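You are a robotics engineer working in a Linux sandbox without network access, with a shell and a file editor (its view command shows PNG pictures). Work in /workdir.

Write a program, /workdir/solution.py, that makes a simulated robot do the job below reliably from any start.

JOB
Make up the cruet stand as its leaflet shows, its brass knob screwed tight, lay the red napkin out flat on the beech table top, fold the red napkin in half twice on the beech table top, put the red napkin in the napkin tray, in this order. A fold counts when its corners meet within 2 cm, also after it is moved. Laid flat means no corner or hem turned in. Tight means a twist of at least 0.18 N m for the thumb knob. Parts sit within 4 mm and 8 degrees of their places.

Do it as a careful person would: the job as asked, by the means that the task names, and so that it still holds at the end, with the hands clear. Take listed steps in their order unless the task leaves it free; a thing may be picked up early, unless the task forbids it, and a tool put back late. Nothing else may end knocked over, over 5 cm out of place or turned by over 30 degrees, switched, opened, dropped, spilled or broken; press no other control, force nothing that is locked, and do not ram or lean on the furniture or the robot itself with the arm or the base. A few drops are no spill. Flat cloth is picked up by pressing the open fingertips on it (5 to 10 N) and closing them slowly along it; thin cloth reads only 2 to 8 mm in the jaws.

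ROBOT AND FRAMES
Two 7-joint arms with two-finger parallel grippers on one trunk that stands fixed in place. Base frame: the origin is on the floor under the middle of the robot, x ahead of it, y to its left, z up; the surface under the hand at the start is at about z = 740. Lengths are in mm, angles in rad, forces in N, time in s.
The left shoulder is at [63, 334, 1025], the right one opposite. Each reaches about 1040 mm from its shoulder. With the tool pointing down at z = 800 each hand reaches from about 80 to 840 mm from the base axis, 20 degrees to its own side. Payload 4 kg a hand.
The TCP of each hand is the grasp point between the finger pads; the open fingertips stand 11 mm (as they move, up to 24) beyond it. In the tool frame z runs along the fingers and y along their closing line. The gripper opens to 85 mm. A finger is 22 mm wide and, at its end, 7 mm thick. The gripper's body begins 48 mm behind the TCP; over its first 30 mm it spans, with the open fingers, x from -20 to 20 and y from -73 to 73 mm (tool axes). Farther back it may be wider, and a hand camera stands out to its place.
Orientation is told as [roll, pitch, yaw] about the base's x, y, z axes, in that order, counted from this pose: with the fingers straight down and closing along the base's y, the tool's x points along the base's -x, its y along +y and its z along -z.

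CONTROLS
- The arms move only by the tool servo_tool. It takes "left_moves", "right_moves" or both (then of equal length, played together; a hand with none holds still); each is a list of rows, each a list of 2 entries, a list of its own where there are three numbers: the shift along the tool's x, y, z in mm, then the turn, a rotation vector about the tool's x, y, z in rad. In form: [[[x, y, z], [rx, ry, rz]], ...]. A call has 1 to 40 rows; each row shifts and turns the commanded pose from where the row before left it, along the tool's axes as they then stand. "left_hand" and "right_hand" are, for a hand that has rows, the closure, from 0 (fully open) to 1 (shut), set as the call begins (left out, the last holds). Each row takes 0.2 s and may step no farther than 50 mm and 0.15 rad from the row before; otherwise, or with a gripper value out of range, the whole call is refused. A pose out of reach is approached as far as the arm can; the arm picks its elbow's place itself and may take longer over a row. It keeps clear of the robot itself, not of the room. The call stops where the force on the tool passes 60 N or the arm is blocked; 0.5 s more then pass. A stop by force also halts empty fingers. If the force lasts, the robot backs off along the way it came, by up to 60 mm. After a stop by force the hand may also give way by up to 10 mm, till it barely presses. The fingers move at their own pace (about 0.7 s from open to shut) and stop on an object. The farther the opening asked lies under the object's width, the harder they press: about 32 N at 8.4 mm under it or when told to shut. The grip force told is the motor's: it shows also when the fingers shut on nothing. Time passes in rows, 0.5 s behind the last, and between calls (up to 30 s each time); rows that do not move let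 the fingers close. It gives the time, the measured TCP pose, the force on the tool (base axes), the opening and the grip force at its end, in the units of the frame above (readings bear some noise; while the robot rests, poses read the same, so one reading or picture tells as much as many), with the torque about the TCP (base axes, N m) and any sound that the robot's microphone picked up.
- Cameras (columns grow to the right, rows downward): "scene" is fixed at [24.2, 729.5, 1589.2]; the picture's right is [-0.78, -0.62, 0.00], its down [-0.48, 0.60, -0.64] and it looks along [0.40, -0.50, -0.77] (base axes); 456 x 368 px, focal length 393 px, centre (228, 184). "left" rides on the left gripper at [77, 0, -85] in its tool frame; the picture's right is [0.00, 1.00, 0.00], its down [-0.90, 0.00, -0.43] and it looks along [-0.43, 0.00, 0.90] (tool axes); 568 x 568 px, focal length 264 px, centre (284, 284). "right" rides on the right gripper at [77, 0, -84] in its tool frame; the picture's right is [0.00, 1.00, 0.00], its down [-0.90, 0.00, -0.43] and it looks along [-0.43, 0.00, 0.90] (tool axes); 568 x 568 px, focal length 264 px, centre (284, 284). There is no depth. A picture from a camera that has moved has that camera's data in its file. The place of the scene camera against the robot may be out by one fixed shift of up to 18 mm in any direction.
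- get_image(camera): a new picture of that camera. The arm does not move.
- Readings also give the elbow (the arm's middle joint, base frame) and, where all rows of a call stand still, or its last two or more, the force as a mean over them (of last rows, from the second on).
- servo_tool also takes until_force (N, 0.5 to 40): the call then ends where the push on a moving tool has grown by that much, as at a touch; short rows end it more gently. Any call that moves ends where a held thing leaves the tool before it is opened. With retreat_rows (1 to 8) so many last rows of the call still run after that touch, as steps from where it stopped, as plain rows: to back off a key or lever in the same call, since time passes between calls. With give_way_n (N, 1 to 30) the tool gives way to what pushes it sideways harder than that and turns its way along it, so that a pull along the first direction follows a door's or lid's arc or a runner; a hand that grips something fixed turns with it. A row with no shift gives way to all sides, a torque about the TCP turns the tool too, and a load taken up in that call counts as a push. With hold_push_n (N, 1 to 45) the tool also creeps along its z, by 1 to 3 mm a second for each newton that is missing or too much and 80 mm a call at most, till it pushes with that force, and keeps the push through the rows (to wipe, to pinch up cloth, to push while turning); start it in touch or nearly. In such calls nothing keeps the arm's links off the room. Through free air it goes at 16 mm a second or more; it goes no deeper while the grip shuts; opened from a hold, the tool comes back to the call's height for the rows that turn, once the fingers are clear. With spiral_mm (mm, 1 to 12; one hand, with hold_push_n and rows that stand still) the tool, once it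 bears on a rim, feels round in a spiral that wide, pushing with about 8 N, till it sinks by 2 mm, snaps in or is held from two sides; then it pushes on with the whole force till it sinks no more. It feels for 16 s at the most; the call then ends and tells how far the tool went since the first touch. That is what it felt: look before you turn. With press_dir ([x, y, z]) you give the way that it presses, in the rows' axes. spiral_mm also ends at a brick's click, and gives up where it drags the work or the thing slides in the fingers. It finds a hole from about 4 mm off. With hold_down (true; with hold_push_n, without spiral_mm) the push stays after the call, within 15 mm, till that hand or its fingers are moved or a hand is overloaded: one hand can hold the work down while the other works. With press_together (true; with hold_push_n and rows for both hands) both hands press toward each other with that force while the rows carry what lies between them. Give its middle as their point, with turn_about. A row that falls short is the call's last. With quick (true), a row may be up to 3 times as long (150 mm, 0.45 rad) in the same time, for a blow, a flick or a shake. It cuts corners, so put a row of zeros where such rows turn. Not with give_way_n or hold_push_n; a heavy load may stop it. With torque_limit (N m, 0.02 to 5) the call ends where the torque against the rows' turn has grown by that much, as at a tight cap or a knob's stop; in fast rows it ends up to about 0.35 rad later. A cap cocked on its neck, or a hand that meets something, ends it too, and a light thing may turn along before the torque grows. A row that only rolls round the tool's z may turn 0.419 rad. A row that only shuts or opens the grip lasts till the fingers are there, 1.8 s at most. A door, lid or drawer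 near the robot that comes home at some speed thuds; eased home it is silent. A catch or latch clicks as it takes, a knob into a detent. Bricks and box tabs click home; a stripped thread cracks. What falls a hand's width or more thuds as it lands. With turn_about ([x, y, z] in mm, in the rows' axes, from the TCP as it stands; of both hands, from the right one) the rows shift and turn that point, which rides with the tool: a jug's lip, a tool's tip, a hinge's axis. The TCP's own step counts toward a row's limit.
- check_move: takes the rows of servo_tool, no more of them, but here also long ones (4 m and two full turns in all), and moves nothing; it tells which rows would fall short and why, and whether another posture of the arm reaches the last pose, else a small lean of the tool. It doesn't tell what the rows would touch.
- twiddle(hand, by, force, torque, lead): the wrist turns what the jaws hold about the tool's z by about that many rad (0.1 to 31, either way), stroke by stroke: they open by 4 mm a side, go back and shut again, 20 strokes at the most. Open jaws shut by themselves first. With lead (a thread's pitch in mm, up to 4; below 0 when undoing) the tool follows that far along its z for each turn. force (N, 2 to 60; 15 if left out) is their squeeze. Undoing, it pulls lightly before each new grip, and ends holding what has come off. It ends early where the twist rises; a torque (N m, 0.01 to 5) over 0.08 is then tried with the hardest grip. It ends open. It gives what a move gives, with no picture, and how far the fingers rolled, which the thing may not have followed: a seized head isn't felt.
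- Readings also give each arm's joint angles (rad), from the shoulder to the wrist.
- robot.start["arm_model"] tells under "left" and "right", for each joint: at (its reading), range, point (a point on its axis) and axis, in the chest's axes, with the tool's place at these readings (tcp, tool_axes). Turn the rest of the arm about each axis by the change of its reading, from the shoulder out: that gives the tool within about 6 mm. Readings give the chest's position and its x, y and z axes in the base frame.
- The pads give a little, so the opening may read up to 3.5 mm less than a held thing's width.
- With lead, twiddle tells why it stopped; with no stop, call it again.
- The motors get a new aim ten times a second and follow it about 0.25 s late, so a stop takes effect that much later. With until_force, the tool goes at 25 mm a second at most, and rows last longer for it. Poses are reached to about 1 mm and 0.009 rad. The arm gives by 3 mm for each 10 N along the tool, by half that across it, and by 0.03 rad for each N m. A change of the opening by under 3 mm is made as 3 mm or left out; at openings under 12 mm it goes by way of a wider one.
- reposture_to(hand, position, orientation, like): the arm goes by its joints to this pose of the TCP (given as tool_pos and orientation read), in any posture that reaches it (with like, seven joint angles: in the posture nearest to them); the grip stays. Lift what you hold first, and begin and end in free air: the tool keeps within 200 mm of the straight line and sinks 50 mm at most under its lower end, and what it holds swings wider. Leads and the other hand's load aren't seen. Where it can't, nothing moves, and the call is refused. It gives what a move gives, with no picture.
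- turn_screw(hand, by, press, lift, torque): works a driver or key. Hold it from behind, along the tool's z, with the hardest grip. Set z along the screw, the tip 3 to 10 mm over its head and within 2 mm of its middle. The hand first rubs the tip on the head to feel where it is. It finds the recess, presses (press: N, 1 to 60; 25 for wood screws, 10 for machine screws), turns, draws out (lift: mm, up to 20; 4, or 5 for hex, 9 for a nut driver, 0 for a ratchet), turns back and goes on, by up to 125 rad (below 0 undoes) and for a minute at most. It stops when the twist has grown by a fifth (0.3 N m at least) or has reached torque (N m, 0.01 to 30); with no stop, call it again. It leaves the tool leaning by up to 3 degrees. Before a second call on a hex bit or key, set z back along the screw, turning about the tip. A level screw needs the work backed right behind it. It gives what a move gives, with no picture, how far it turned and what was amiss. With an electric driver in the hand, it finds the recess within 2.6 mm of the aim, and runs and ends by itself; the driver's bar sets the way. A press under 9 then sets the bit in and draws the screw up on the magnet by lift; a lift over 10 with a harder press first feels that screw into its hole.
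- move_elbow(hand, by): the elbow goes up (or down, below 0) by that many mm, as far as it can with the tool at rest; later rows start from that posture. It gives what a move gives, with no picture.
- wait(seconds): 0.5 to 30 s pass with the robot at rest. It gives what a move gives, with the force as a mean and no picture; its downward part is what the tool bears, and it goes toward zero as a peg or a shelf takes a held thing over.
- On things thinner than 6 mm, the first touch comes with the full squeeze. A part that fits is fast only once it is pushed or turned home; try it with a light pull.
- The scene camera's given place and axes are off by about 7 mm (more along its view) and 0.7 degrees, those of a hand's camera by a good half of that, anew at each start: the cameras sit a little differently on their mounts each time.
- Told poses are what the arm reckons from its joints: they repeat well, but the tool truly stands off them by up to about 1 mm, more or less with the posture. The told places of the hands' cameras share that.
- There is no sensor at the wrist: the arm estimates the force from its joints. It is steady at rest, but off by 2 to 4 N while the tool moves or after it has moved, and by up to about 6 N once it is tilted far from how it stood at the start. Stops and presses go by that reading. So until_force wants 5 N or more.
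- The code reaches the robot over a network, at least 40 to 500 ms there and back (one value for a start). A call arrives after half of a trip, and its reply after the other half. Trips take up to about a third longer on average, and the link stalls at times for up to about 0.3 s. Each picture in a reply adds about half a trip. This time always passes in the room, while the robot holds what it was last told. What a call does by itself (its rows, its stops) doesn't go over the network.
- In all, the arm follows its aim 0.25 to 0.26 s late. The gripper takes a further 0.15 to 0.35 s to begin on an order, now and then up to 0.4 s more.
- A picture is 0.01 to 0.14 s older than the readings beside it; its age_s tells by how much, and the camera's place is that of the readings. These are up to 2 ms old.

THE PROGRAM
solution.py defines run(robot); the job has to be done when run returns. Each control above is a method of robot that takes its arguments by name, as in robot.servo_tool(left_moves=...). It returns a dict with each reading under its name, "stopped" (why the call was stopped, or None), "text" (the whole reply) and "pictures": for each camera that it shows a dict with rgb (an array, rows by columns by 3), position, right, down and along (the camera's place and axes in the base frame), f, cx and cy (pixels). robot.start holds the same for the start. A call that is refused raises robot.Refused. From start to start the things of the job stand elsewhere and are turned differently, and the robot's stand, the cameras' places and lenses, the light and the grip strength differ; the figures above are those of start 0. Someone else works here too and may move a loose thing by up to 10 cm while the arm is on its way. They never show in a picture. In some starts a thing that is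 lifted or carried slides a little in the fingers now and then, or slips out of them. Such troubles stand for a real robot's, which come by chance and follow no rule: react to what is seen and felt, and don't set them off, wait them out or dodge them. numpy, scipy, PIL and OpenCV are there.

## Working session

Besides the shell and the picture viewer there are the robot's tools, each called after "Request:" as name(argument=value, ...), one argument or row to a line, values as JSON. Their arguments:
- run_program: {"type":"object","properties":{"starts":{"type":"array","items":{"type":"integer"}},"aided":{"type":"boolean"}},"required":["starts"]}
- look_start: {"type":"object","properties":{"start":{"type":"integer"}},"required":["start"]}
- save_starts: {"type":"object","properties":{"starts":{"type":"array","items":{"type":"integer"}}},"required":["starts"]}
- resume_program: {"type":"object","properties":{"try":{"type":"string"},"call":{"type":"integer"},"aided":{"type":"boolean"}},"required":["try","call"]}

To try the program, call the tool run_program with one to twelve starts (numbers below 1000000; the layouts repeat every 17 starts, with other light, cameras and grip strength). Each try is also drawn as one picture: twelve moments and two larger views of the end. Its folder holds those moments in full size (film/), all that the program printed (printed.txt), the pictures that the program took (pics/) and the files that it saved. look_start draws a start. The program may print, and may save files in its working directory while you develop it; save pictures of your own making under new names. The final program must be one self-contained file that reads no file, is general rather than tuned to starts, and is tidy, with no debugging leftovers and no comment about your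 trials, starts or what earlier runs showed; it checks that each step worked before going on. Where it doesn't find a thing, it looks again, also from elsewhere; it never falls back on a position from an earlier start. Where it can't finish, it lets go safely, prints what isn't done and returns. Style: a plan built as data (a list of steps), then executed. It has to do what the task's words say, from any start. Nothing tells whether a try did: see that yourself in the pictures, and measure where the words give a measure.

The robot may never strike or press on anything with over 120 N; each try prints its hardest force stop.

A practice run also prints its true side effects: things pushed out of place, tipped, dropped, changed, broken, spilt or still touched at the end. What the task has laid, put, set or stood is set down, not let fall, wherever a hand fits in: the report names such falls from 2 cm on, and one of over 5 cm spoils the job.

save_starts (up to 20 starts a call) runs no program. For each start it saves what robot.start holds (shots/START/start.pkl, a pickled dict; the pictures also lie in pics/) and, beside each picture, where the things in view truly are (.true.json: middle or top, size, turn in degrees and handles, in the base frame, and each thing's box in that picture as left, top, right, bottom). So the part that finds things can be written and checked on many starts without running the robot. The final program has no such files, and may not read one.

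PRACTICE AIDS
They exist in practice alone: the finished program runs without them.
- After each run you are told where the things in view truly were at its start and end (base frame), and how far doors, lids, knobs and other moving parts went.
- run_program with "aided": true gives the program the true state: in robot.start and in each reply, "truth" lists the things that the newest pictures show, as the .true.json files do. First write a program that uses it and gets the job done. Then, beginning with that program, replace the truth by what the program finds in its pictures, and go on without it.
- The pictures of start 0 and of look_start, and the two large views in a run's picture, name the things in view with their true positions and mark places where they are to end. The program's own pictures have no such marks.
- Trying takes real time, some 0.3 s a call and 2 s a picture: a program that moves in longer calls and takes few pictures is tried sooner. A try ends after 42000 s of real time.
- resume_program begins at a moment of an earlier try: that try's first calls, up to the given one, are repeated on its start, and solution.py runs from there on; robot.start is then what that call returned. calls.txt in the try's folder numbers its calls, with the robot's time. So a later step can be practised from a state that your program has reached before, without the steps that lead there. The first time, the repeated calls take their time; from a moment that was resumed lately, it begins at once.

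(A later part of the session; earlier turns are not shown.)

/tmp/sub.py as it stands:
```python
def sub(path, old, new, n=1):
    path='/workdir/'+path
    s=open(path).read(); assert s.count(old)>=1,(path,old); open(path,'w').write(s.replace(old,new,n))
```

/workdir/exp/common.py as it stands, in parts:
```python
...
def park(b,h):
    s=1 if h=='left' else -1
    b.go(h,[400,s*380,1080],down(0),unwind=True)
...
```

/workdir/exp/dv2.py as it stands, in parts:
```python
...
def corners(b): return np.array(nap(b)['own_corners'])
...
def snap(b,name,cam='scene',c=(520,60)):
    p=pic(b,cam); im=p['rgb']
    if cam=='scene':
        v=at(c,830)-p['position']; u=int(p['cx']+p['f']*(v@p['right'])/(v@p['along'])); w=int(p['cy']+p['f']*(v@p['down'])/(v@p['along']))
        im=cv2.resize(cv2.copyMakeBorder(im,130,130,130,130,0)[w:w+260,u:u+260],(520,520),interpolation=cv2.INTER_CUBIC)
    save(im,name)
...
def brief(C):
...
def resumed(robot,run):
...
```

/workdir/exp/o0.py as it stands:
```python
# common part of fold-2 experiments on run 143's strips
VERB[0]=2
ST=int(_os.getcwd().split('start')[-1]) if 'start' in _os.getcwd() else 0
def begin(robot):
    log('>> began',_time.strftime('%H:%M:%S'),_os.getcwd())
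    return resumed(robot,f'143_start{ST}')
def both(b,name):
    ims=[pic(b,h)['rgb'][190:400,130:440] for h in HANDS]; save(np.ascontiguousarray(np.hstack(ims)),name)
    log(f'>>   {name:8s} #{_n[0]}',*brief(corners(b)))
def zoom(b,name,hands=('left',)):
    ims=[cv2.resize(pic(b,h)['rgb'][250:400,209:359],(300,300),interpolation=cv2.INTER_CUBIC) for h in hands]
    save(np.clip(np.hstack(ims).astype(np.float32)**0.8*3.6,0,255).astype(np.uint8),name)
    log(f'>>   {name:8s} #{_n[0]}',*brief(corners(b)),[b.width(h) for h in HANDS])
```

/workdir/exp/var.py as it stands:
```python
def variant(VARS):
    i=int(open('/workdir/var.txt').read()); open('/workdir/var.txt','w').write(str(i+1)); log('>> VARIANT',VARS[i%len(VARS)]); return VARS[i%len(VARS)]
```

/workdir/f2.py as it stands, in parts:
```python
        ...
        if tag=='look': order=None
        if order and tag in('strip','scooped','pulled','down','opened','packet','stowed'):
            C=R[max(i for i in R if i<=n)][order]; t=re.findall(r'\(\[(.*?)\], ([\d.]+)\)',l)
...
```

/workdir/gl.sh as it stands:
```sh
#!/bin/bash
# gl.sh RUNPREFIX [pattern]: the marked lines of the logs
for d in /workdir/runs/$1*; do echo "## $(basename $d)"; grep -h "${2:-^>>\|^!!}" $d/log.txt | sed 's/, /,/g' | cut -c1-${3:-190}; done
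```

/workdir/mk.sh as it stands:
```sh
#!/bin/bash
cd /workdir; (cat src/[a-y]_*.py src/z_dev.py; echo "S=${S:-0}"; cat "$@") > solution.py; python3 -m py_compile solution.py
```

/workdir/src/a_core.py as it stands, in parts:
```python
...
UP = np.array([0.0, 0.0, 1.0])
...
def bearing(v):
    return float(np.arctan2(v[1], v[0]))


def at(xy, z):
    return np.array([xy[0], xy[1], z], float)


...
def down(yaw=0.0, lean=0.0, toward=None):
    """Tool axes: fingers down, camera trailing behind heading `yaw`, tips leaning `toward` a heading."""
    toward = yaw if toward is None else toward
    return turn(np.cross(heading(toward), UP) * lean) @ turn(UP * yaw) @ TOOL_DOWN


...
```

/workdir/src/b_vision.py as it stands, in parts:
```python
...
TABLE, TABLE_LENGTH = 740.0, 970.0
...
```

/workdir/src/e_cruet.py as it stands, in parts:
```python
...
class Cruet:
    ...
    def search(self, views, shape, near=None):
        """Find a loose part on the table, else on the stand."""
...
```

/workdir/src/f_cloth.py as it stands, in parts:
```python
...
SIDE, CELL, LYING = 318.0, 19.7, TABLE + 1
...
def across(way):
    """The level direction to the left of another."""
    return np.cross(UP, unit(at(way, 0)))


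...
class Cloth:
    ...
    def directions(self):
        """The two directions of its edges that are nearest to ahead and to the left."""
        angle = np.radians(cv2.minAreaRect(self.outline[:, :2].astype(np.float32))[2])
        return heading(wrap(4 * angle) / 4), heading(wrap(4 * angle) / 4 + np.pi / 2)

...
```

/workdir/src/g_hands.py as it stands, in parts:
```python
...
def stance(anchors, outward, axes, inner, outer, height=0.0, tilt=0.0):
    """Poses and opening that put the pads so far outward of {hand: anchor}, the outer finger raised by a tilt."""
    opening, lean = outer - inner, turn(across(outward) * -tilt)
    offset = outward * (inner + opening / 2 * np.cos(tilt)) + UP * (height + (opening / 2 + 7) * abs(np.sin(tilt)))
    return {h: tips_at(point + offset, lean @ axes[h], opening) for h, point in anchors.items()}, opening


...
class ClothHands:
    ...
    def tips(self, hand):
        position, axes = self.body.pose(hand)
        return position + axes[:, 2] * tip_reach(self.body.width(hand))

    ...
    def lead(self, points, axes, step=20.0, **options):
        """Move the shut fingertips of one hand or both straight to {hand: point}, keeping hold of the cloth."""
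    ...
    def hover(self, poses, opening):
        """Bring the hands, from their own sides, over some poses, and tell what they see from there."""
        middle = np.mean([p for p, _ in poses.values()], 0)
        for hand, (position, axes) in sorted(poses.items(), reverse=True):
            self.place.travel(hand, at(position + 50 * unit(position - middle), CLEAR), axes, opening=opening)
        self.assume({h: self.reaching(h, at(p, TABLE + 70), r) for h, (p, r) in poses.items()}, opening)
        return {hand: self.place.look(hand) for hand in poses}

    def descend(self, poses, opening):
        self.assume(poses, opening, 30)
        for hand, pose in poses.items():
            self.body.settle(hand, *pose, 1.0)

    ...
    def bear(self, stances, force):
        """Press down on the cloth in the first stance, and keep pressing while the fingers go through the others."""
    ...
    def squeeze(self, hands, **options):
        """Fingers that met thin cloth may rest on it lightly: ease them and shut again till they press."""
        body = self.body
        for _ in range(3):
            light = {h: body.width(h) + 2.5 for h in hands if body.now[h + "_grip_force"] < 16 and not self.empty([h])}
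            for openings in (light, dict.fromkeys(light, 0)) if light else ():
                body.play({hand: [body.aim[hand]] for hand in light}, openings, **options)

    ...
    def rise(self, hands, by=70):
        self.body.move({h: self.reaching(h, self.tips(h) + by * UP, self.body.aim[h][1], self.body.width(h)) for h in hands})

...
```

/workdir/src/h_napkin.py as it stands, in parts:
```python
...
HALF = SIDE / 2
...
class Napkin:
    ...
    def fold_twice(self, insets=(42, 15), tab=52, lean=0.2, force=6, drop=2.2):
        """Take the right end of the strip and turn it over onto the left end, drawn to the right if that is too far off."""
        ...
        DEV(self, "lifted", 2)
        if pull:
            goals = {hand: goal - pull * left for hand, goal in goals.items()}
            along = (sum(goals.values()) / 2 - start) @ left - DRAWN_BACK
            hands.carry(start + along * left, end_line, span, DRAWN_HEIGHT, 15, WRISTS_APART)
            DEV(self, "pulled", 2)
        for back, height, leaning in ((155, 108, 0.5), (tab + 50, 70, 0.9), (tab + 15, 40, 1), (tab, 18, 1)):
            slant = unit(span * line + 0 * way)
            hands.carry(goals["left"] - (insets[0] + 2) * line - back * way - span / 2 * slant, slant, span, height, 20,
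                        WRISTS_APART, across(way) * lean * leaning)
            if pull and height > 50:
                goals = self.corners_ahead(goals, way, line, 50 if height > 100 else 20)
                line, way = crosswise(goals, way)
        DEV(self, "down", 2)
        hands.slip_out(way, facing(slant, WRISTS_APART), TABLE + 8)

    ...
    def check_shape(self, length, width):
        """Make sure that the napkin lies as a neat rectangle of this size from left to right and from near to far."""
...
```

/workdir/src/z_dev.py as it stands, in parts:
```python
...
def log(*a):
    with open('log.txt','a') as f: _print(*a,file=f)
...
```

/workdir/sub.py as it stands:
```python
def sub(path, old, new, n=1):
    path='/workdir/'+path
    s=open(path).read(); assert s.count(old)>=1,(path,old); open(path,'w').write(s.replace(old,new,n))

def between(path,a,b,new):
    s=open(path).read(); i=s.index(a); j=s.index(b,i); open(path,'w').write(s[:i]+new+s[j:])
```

```bash
cd /workdir; sed -i "s/'scooped','pulled'/'scooped','lifted','pulled'/" f2.py; python3 f2.py 158 | sed 's/  */ /g' | awk '/^##/{h=$0;getline s;next} {if(h){print h;print s;h=""} print}'; ./gl.sh 158 'bite\|pull ' | tr -d '\n' | sed 's/>>  //g; s/## 158_start/\n/g; s/\.[0-9]*//g'; cat > pk.py <<'E'
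import sys,glob,cv2,numpy as np,re
rows=[]
for d in sorted(glob.glob(f'runs/{sys.argv[1]}*')):
    row=[]
    for f in sorted(glob.glob(d+'/s[0-9]*_*.png'),key=lambda f:int(re.search(r'/s(\d+)_',f)[1])):
        t=f.split('_')[-1][:-4]; im=cv2.imread(f)
        if t=='strip': row=[]
        if t in('scoopedl','liftedl','liftedr','downl'): im=im[170:430,154:414]
        if t in('strip','scoopedl','liftedl','downl','packet','stowed'): row.append(cv2.resize(im,(230,230),interpolation=cv2.INTER_AREA))
        if t=='packet': rows.append(row)
W=max(map(len,rows)); cv2.imwrite('v/a.png',np.vstack([np.hstack(r+[r[0]*0]*(W-len(r))) for r in rows]))
E
python3 pk.py 158
```

```text
## 158_start78
strip A 545,172,741 B-A 1,6,5 C-A 11,-307,1 D-A 8,-317,0 C-D 3,10,1
scooped A 545,172,741 B-A 4,4,5 C-A 9,-266,21 D-A 11,-261,8 C-D -2,-5,13 D-tip 37,-4,4 w 2.7 2.7
lifted A 545,172,741 B-A 4,4,5 C-A 8,-248,47 D-A 11,-244,34 C-D -3,-4,13 D-tip 37,-4,4 w 2.7 2.7
down A 550,164,741 B-A 4,2,5 C-A -15,-35,36 D-A -13,-34,22 C-D -2,-1,14 D-tip 37,0,4 w 2.7 2.7
opened A 550,164,741 B-A 5,2,7 C-A -11,-50,5 D-A -13,-45,4 C-D 2,-5,1 D-tip 38,-7,-18 w 25.5 25.8
packet A 550,162,741 B-A 8,2,1 C-A -7,26,14 D-A -12,18,19 C-D 5,8,-5
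scooped A 552,167,741 B-A 9,2,1 C-A -6,26,14 D-A -8,19,17 C-D 2,7,-3 D-tip 144,-234,-310 w 85.1 9.5
stowed A 537,-308,746 B-A 13,-3,0 C-A -2,9,15 D-A 4,-1,8 C-D -6,10,7
## 158_start80
strip A 547,175,741 B-A 14,10,0 C-A -3,-301,4 D-A -7,-316,0 C-D 4,15,4
scooped A 549,176,741 B-A 13,8,0 C-A -2,-269,18 D-A -6,-268,4 C-D 4,-1,14 D-tip 32,-17,-1 w 2.9 2.9
lifted A 549,176,741 B-A 13,8,0 C-A 0,-252,44 D-A -4,-252,30 C-D 4,0,14 D-tip 33,-17,0 w 2.9 2.9
down A 550,177,741 B-A 13,9,0 C-A 4,-53,34 D-A -2,-58,22 C-D 6,5,12 D-tip 33,-15,4 w 2.9 2.9
opened A 550,177,741 B-A 12,9,0 C-A -2,-66,2 D-A 4,-59,4 C-D -6,-7,-2 D-tip 39,-12,-17 w 25.6 25.9
packet A 552,178,741 B-A 13,8,0 C-A -2,13,17 D-A 6,-14,16 C-D -8,27,1
scooped A 547,184,741 B-A 11,7,0 C-A -5,11,18 D-A 5,-14,16 C-D -10,25,2 D-tip 152,-251,-313 w 85.1 3.2
stowed A 484,-257,748 B-A 9,0,-1 C-A -2,3,13 D-A 8,-14,8 C-D -10,17,5
## 158_start84
strip A 571,164,741 B-A -7,0,0 C-A 26,-312,2 D-A 27,-318,1 C-D -1,6,1
scooped A 572,165,741 B-A -7,-1,0 C-A 0,-293,7 D-A 18,-299,2 C-D -18,6,5 D-tip 43,-23,-4 w 1.9 1.6
lifted A 572,165,741 B-A -7,-1,0 C-A -2,-267,9 D-A 12,-313,4 C-D -14,46,5 D-tip 38,-56,-23 w 1.9 1.6
down A 574,171,742 B-A -9,-5,-1 C-A -19,-77,2 D-A -54,-142,6 C-D 35,65,-4 D-tip -11,-81,-9 w 1.9 1.6
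opened A 574,171,742 B-A -9,-5,-1 C-A -14,-83,13 D-A -55,-146,2 C-D 41,63,11 D-tip -14,-79,-15 w 25.9 25.6
packet A 572,178,741 B-A -7,-11,0 C-A -21,0,7 D-A -70,-113,2 C-D 49,113,5
## 158_start85
strip A 561,312,742 B-A -1,-4,1 C-A -32,-313,-1 D-A -34,-318,-1 C-D 2,5,0
scooped A 563,307,742 B-A 2,-6,0 C-A -47,-275,28 D-A -52,-264,15 C-D 5,-11,13 D-tip 27,-1,9 w 2.9 2.3
lifted A 563,307,742 B-A 1,-6,0 C-A -48,-271,51 D-A -53,-261,36 C-D 5,-10,15 D-tip 26,0,10 w 2.9 2.0
pulled A 568,245,742 B-A 2,-7,0 C-A -54,-213,155 D-A -59,-203,141 C-D 5,-10,14 D-tip 26,0,10 w 2.9 2.0
down A 568,250,743 B-A 1,-5,-1 C-A -15,-59,41 D-A -19,-51,26 C-D 4,-8,15 D-tip 27,1,11 w 2.9 2.0
opened A 568,250,742 B-A 1,-5,0 C-A -5,-84,30 D-A -18,-73,27 C-D 13,-11,3 D-tip 27,-15,9 w 25.5 26.1
packet A 576,251,742 B-A 1,-5,0 C-A -1,-42,7 D-A -31,-27,12 C-D 30,-15,-5
## 158_start86
strip A 532,262,742 B-A -2,6,1 C-A 23,-303,1 D-A 19,-317,-1 C-D 4,14,2
scooped A 532,257,743 B-A -2,6,1 C-A 9,-261,-2 D-A 17,-251,-2 C-D -8,-10,0 D-tip 33,-2,-6 w 2.5 2.5
lifted A 532,257,743 B-A -2,6,1 C-A 10,-242,19 D-A 16,-237,22 C-D -6,-5,-3 D-tip 33,-3,-5 w 2.5 2.5
down A 535,250,743 B-A 1,6,2 C-A -22,-36,13 D-A -14,-27,12 C-D -8,-9,1 D-tip 34,-2,-4 w 2.5 2.5
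opened A 535,250,743 B-A 1,6,2 C-A -16,-40,3 D-A -14,-32,8 C-D -2,-8,-5 D-tip 35,-3,-12 w 26.5 26.5
packet A 536,250,742 B-A 0,6,2 C-A -15,35,8 D-A -8,12,8 C-D -7,23,0
## 158_start88
strip A 559,257,741 B-A -2,4,2 C-A -43,-314,3 D-A -37,-305,3 C-D -6,-9,0
scooped A 560,257,741 B-A -2,0,2 C-A -50,-278,0 D-A -34,-272,21 C-D -16,-6,-21 D-tip 38,-18,14 w 2.3 3.6
lifted A 560,257,741 B-A -2,0,2 C-A -51,-274,12 D-A -32,-266,45 C-D -19,-8,-33 D-tip 40,-15,17 w 2.3 3.6
pulled A 554,202,741 B-A -2,0,2 C-A -46,-210,117 D-A -26,-202,150 C-D -20,-8,-33 D-tip 41,-14,17 w 2.3 3.6
down A 554,199,741 B-A -2,-1,3 C-A -44,-61,7 D-A -17,-39,32 C-D -27,-22,-25 D-tip 43,-6,14 w 2.3 3.6
opened A 554,198,741 B-A -1,0,2 C-A -49,-67,4 D-A -25,-59,42 C-D -24,-8,-38 D-tip 36,-23,22 w 26.5 26.0
## 158_start90
strip A 568,246,742 B-A -9,4,0 C-A -59,-304,5 D-A -59,-311,5 C-D 0,7,0
scooped A 567,245,742 B-A -9,4,1 C-A -66,-271,3 D-A -69,-271,-1 C-D 3,0,4 D-tip 25,-16,-6 w 2.4 2.4
lifted A 567,245,742 B-A -8,2,2 C-A -63,-271,29 D-A -65,-272,23 C-D 2,1,6 D-tip 27,-16,-5 w 2.4 2.4
pulled A 567,222,742 B-A -7,0,1 C-A -59,-214,134 D-A -61,-215,128 C-D 2,1,6 D-tip 27,-15,-5 w 2.4 2.4
down A 568,223,742 B-A -7,0,0 C-A -23,-62,20 D-A -27,-65,15 C-D 4,3,5 D-tip 25,-18,-3 w 2.4 2.4
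opened A 567,223,742 B-A -7,-1,1 C-A -19,-65,30 D-A -23,-65,28 C-D 4,0,2 D-tip 28,-11,7 w 25.5 26.4
packet A 568,223,741 B-A -7,0,1 C-A -22,24,8 D-A -12,-3,11 C-D -10,27,-3

78 pull 0 237 bite 48 bite 45 bite 54
80 pull 0 187 bite 55 bite 50 bite 57
81
82
83 pull 80 273 bite 43 bite 39 pull 50 255 bite 45 bite 46
84 pull 0 250 bite 41 bite 41
85 pull 60 217 bite 37 bite 42
86 pull 0 221 bite 52 bite 46
87
88 pull 40 166 bite 48 bite 55
89
90 pull 20 257 bite 40 bite 39
```

View /workdir/v/a.png

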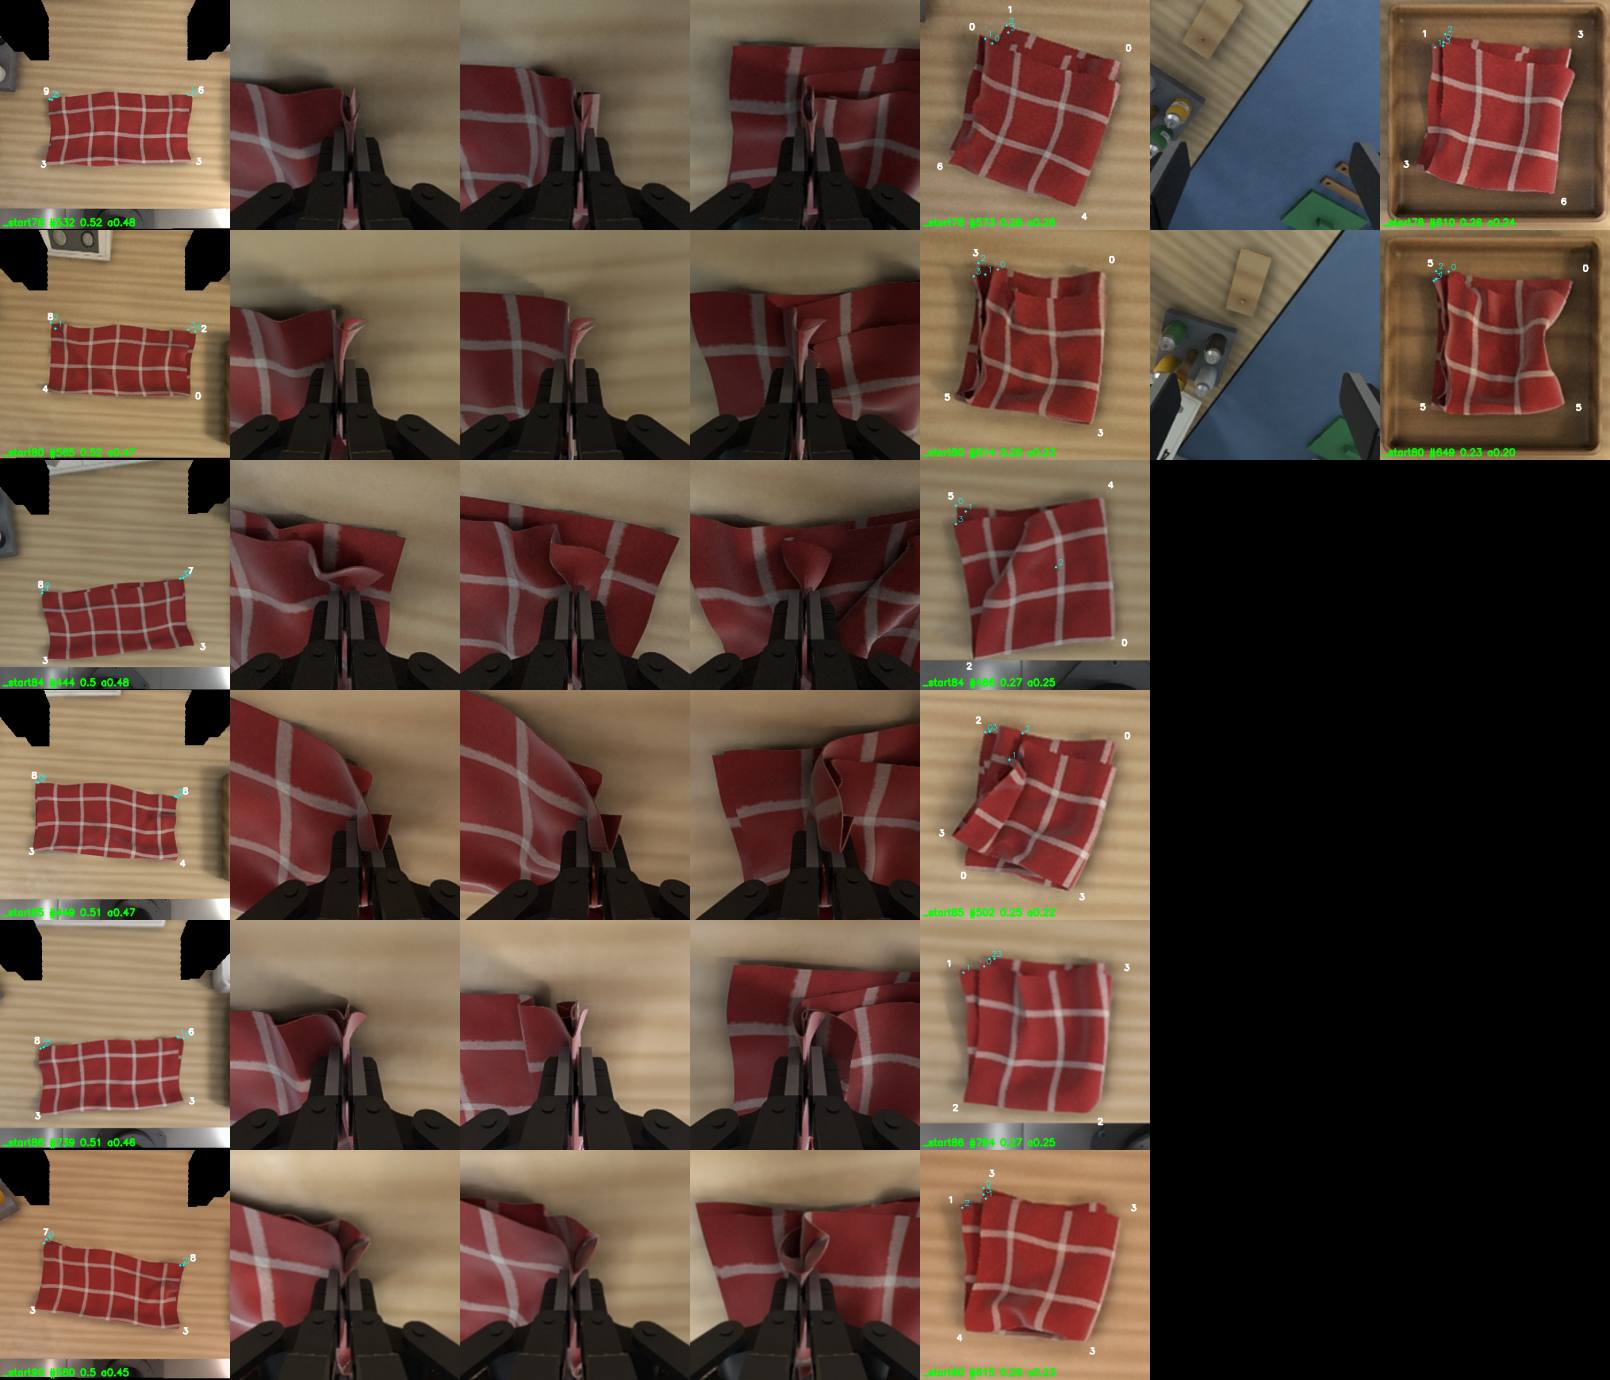

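```bash
cd /workdir
grep -B3 'FAILED fold2' runs/158_start83/log.txt | cut -c1-250; grep -B6 'FAILED fold1' runs/158_start8[27]/log.txt | grep -v '   pic' | sed -E 's/^runs.158_//; s/.log.txt//; s/ q\[[^]]*\]//g; s/\[[-0-9.]+, [-0-9.]+, [-0-9.]+\] F/F/g; s/, /,/g' | grep 'taut\|FAILED\|left the' | cut -c1-220;  ./gl.sh 158_start82 'pinched\|taut\|STEP fold1' | tail -18
cat > exp/q1.py <<'E'
V=variant(eval(open('/workdir/vars.txt').read()))
def nudge(nk,hand,corner,along,inward,by,opening=40,force=6.5,depth=8):
    hs,b=nk.hands,nk.body; cloth=nk.cloth
    point=at(corner+35*along+depth*inward,TABLE+6); axes={hand:down(bearing(along)+np.pi/2*np.sign(across(along)@inward))}
    poses,_=stance({hand:point+8*UP},along,axes,-opening/2,opening/2)
    hs.hover(poses,opening); hs.descend(poses,opening)
    hs.bear([(poses,opening),(poses,0)],force); hs.squeeze(poses); zoom(b,'pinched',(hand,))
    here=hs.tips(hand); hs.holding=(hand,); end=at(point+by+12*along,here[2]+2)
    for p in (here+7*UP,end+5*UP,end): hs.lead({hand:p},axes,8)
    zoom(b,'moved',(hand,)); hs.holding=()
    hs.bear([stance({hand:end},-along,axes,0,w,tilt=0.012) for w in (0,18,36,52)],6); zoom(b,'open',(hand,))
    hs.rise([hand]); snap(b,'after',hand); log('>> after',*brief(corners(b)))
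def run(robot):
    nk,b=resumed(robot,f'158_start{ST}'); log('>> began',_time.strftime('%H:%M:%S'))
    nk.check_shape(SIDE,HALF); C=corners(b); o=np.argsort(-C[:,1]); A,B=sorted(o[:2],key=lambda i:C[i][2]); D,Cc=sorted(o[2:],key=lambda i:C[i][2]); log('>> ABCD',A,B,Cc,D)
    nk.fold_twice(tab=66); snap(b,'after','left'); nk.check_shape(HALF,HALF)
    for k in range(2):
        C=corners(b); ahead,left=nk.cloth.directions(); nk.place.park('right')
        goal=(C[A]+C[B])/2+k*np.array([0,-12,0])
        nudge(nk,'left',C[D],*((-left,-ahead) if k==0 else (-ahead,-left)),at(goal-C[D],0),**V); nk.check_shape(HALF,HALF)
E
python3 - <<'E'
exec(open('/workdir/sub.py').read())
sub('src/h_napkin.py','(insets[0] + 2) * line','(insets[0] - 7) * line')
E
echo "[dict()]" > vars.txt; ./mk.sh exp/dv2.py exp/var.py exp/o0.py exp/q1.py
```

```text
#511 1142.7 servo L3 [482.6, 37.5, 765.3] [-0.06, -0.07, 3.05] q[1.5, -0.2, 0.9, -0.4] F[14, -8, 7] w28.1 g1.6 R3 [394.2, 41.4, 766.2] [0.07, -0.12, -0.1] q[1.8, 0.7, 0.6, 1.6] F[-17, 1, 6] w28.1 g1.7  [7s] 
#512 1144.5 servo L3 [482.3, 44.4, 765.9] [-0.1, -0.08, 3.06] q[1.5, -0.1, 0.9, -0.4] F[16, -8, 4] w16.3 g2.2 R3 [394.1, 47.3, 766.7] [0.11, -0.12, -0.1] q[1.8, 0.7, 0.5, 1.6] F[-19, 3, 4] w14.8 g0.1  [7s] 
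#513 1145.4 servo L1 [481.9, 44.5, 766.0] [-0.1, -0.08, 3.06] q[1.5, -0.1, 0.9, -0.4] F[-1, 0, 1] w15.6 g0.1 R1 [394.3, 46.9, 766.8] [0.1, -0.13, -0.1] q[1.8, 0.7, 0.5, 1.6] F[1, -1, 0] w14.8 g0.1 stopped in row 1 (left hand): the arm was blocked (ha
!! FAILED fold2 513 stopped in row 1 (left hand): the arm was blocked (hand on the other arm); the commanded pose is now the measured one
--
#683 1442.7 servo L3 [520.3, 20.9, 765.5] [-0.05, -0.07, 3.05] q[1.3, -0.2, 1.0, -0.3] F[10, -3, 6] w28.1 g1.9 R3 [432.0, 27.9, 766.1] [0.07, -0.12, -0.11] q[1.7, 0.7, 0.6, 1.7] F[-9, -2, 4] w27.7 g1.2  [8s] {'stops so far': '1'}
#684 1444.6 servo L3 [520.5, 27.5, 766.0] [-0.1, -0.07, 3.05] q[1.3, -0.2, 1.0, -0.4] F[9, -3, 6] w15.6 g1.6 R3 [431.6, 33.9, 766.7] [0.1, -0.12, -0.11] q[1.8, 0.7, 0.6, 1.7] F[-13, -2, 4] w16.0 g0.6  [8s] {'stops so far': '1'}
#685 1445.5 servo L1 [519.9, 27.6, 766.2] [-0.09, -0.07, 3.05] q[1.3, -0.2, 1.0, -0.4] F[-3, 1, 2] w15.2 g0.1 R1 [431.6, 33.9, 766.8] [0.1, -0.12, -0.11] q[1.8, 0.7, 0.6, 1.6] F[1, 0, -1] w15.6 g0.5 stopped in row 1 (left hand): the arm was blocked (
!! FAILED fold2 685 stopped in row 1 (left hand): the arm was blocked (hand on the other arm); the commanded pose is now the measured one
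start82:!! FAILED fold1 438 the fingers took too much of the corners
start82:!! FAILED fold1 507 the fingers took too much of the corners
start82-#634 1348.5 servo L1 [530.8,166.3,1097.9] F[0,-1,1] w0.0 g21.8 R1 [530.9,-106.8,1098.9] F[1,-2,0] w2.0 g26.4 stopped in row 1 (left hand): the held thing left the tool; the commanded p [4s] 
start82:!! FAILED fold1 634 the napkin is not in the left hand
start87:!! FAILED fold1 735 the napkin is not in the right hand
>>   pinched  #484 [[415,242,742],[411,-74,741],[724,-43,741],[701,190,741]] tips [([707,190,752],7.7),([702,-30,743],2.0)]
>>   taut220  #491 [[519,174,780],[524,-132,809],[551,-86,1059],[536,138,1059]] tips [([532,139,1075],7.7),([530,-80,1075],2.0)]
>>   unpinched #506 [[386,201,742],[376,-114,741],[691,-118,741],[671,183,740]] tips [([675,163,742],52.4),([674,-103,742],52.0)]
>>   pinched  #546 [[385,200,742],[409,-112,741],[667,-115,740],[682,177,741]] tips [([424,-100,741],2.0),([653,-103,741],2.0)]
>>   taut230  #551 [[546,172,806],[517,149,1057],[518,-94,1062],[539,-107,824]] tips [([528,143,1072],2.0),([532,-87,1077],2.0)]
>>   unpinched #566 [[439,201,747],[661,188,742],[661,-122,741],[447,-102,750]] tips [([675,168,742],52.0),([675,-107,742],52.9)]
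>>   pinched  #587 [[435,166,741],[648,184,742],[657,-120,742],[450,-74,741]] tips [([452,157,743],2.0),([456,-73,742],2.0)]
>>   taut229  #592 [[513,154,1071],[579,167,805],[563,-124,811],[524,-92,1070]] tips [([530,146,1074],2.0),([531,-83,1073],2.0)]
>>   unpinched #607 [[365,181,741],[680,184,741],[682,-133,741],[373,-122,754]] tips [([385,166,742],52.4),([385,-107,742],52.0)]
== STEP fold1 613
>>   pinched  #628 [[370,180,741],[677,160,740],[683,-109,740],[392,-129,754]] tips [([670,148,741],1.5),([671,-97,742],2.0)]
>>   pinched  #669 [[516,-120,740],[573,62,741],[432,172,755],[605,28,751]] tips [([410,162,743],3.2),([534,-103,742],1.2)]
>>   taut365  #674 [[540,-185,1032],[520,39,909],[554,212,1088],[559,58,914]] tips [([530,213,1076],3.6),([530,-153,1075],1.2)]
>>   unpinched #689 [[331,-50,730],[515,136,741],[407,267,754],[557,145,755]] tips [([385,279,743],52.4),([384,-131,740],51.7)]
>>   pinched  #726 [[383,-86,741],[534,125,740],[701,158,746],[635,-108,749]] tips [([399,-74,742],2.0),([633,-72,742],2.0)]
>>   taut237  #731 [[514,159,1060],[555,134,824],[505,-126,867],[493,-88,1077]] tips [([525,149,1072],2.0),([531,-88,1076],2.0)]
>>   unpinched #746 [[375,192,741],[669,124,753],[617,-95,749],[351,-96,749]] tips [([384,171,742],52.4),([385,-111,741],52.4)]
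>>   pinched  #770 [[370,168,741],[669,124,753],[614,-94,750],[350,-65,751]] tips [([381,151,742],2.4),([367,-62,742],2.0)]
```

Request:
resume_program(
  try="158_start78",
  call=531,
  aided=true,
)

```text
start 78: the program ran to its end; ended at 1350 s after 95 calls; force stops 0; side effects: none; picture: runs/159_start78/film.png
truly, at the start (base frame, mm): cruet stand middle [633.0, 317.0, 803.0], turned -4.0 degrees; handle post middle [464.0, 329.0, 796.0], turned -92.0 degrees; salt shaker middle [339.0, 191.0, 778.0], turned -53.0 degrees; pepper shaker middle [556.0, 151.0, 778.0], turned -170.0 degrees; sesame oil cruet middle [529.0, 69.0, 784.0], turned -12.0 degrees; rice vinegar cruet middle [448.0, 1.0, 784.0], turned 9.0 degrees; thumb knob middle [353.0, 390.0, 751.0], turned -68.0 degrees; red napkin middle [722.0, -320.0, 770.0], its own corners [[682.0, -197.0, 759.0], [629.0, -376.0, 756.0], [782.0, -439.0, 757.0], [809.0, -262.0, 757.0]], 32% lying open; beech table top top [648.0, -50.0, 740.0], turned -90.0 degrees; napkin tray top [458.0, -370.0, 745.0], turned -90.0 degrees; peg board middle [434.0, 330.0, 755.0], turned -92.0 degrees; napkin tray middle [458.0, -370.0, 754.0], turned -90.0 degrees; leaflet middle [869.0, 173.0, 873.0], turned -87.0 degrees
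truly, at the end (base frame, mm): cruet stand middle [633.0, 317.0, 803.0], turned -4.0 degrees; handle post middle [632.0, 317.0, 810.0], turned -90.0 degrees; salt shaker middle [591.0, 280.0, 790.0], turned -15.0 degrees; pepper shaker middle [669.0, 275.0, 790.0], turned -35.0 degrees; sesame oil cruet middle [595.0, 359.0, 796.0], turned -79.0 degrees; rice vinegar cruet middle [674.0, 354.0, 796.0], turned -133.0 degrees; thumb knob middle [633.0, 317.0, 865.0], turned 38.0 degrees; red napkin middle [480.0, 137.0, 744.0], its own corners [[566.0, 189.0, 743.0], [568.0, 203.0, 749.0], [572.0, 195.0, 742.0], [565.0, 190.0, 741.0]], 28% lying open; beech table top top [648.0, -50.0, 740.0], turned -90.0 degrees; napkin tray top [458.0, -370.0, 745.0], turned -90.0 degrees; peg board middle [434.0, 330.0, 755.0], turned -92.0 degrees
```

```bash
cd /workdir && ./gl.sh 159 && ls runs/159*/ && cat exp/q1.py
```

```text
## 159_start78
>> VARIANT {}
>> began 20:27:47
>> strip call 3 t 1205.7 open 0.52 area 0.476 32 [545,172,741] [1,6,5] 01 [553,-145,741] [3,10,1]
>>   size [327. 168.] 0.95
>> ABCD 3 2 1 0
>>   pull 0.0 239.44405439676564
>>   bite 47
>>   bite 46
>>   scooped  #21 32 [546,172,741] [4,3,4] 01 [554,-90,749] [-3,-5,11] tips [([519,-85,745],2.3),([430,-83,750],3.0)]
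>>   lifted   #23 32 [546,172,741] [5,3,4] 01 [554,-71,774] [-3,-4,12] tips [([519,-66,769],2.3),([430,-62,767],3.0)]
>>   down     #28 order 3201 [548,172,741] [[4,3,5],[-4,-56,21],[-7,-58,35]] SPREAD 68 61 tips [([509,117,759],2.3),([420,118,758],3.0)]
>>   opened   #32 order 3210 [548,172,741] [[5,3,4],[0,-66,5],[0,-64,6]] SPREAD 69 69 tips [([508,112,762],26.2),([419,113,760],26.2)]
>> packet call 44 t 1266.2 open 0.27 area 0.247 order 3210 [557,181,741] [[6,2,7],[-13,-37,11],[-9,-29,12]] SPREAD 43 43
>>   size [165. 170.] 0.99
>>   pinched  #56 order 3102 [557,166,741] [[-16,-40,2],[-12,-32,4],[7,1,7]] SPREAD 47 47 [1.5,85.1]
>>   moved    #60 order 3210 [558,181,741] [[6,3,7],[-9,-33,8],[-5,-24,14]] SPREAD 39 39 [1.5,85.1]
>>   open     #65 order 3120 [557,190,740] [[1,16,1],[6,5,1],[6,15,16]] SPREAD 22 16 [52.4,85.1]
>> after order 3210 [557,191,741] [[6,5,1],[3,13,8],[4,7,20]] SPREAD 21 13
>> packet call 71 t 1307.5 open 0.27 area 0.244 order 3210 [557,191,741] [[6,5,1],[3,13,8],[4,7,20]] SPREAD 21 13
>>   size [159. 169.] 0.97
>>   pinched  #80 order 3021 [553,192,740] [[-12,13,2],[6,5,2],[4,13,3]] SPREAD 19 19 [1.9,85.1]
>>   moved    #84 order 3021 [558,190,741] [[-29,2,2],[7,6,2],[3,13,9]] SPREAD 36 36 [1.9,85.1]
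>>   open     #89 order 3201 [565,189,741] [[7,5,2],[-1,0,4],[2,14,10]] SPREAD 17 14 [52.1,85.1]
>> after order 3201 [565,190,741] [[7,5,1],[1,-1,2],[3,13,8]] SPREAD 15 14
>> packet call 95 t 1349.9 open 0.28 area 0.251 order 3201 [565,190,741] [[7,5,1],[1,-1,2],[3,13,8]] SPREAD 15 14
>>   size [167. 170.] 1.0
calls.txt
data.pkl
film
film.png
log.txt
pics
printed.txt
s01_strip.png
s02_after.png
s03_packet.png
s04_pinched.png
s05_moved.png
s06_open.png
s07_after.png
s08_packet.png
s09_pinched.png
s10_moved.png
s11_open.png
s12_after.png
s13_packet.png
solution.py
state.pkl
V=variant(eval(open('/workdir/vars.txt').read()))
def nudge(nk,hand,corner,along,inward,by,opening=40,force=6.5,depth=8):
    hs,b=nk.hands,nk.body; cloth=nk.cloth
    point=at(corner+35*along+depth*inward,TABLE+6); axes={hand:down(bearing(along)+np.pi/2*np.sign(across(along)@inward))}
    poses,_=stance({hand:point+8*UP},along,axes,-opening/2,opening/2)
    hs.hover(poses,opening); hs.descend(poses,opening)
    hs.bear([(poses,opening),(poses,0)],force); hs.squeeze(poses); zoom(b,'pinched',(hand,))
    here=hs.tips(hand); hs.holding=(hand,); end=at(point+by+12*along,here[2]+2)
    for p in (here+7*UP,end+5*UP,end): hs.lead({hand:p},axes,8)
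    zoom(b,'moved',(hand,)); hs.holding=()
    hs.bear([stance({hand:end},-along,axes,0,w,tilt=0.012) for w in (0,18,36,52)],6); zoom(b,'open',(hand,))
    hs.rise([hand]); snap(b,'after',hand); log('>> after',*brief(corners(b)))
def run(robot):
    nk,b=resumed(robot,f'158_start{ST}'); log('>> began',_time.strftime('%H:%M:%S'))
    nk.check_shape(SIDE,HALF); C=corners(b); o=np.argsort(-C[:,1]); A,B=sorted(o[:2],key=lambda i:C[i][2]); D,Cc=sorted(o[2:],key=lambda i:C[i][2]); log('>> ABCD',A,B,Cc,D)
    nk.fold_twice(tab=66); snap(b,'after','left'); nk.check_shape(HALF,HALF)
    for k in range(2):
        C=corners(b); ahead,left=nk.cloth.directions(); nk.place.park('right')
        goal=(C[A]+C[B])/2+k*np.array([0,-12,0])
        nudge(nk,'left',C[D],*((-left,-ahead) if k==0 else (-ahead,-left)),at(goal-C[D],0),**V); nk.check_shape(HALF,HALF)
```

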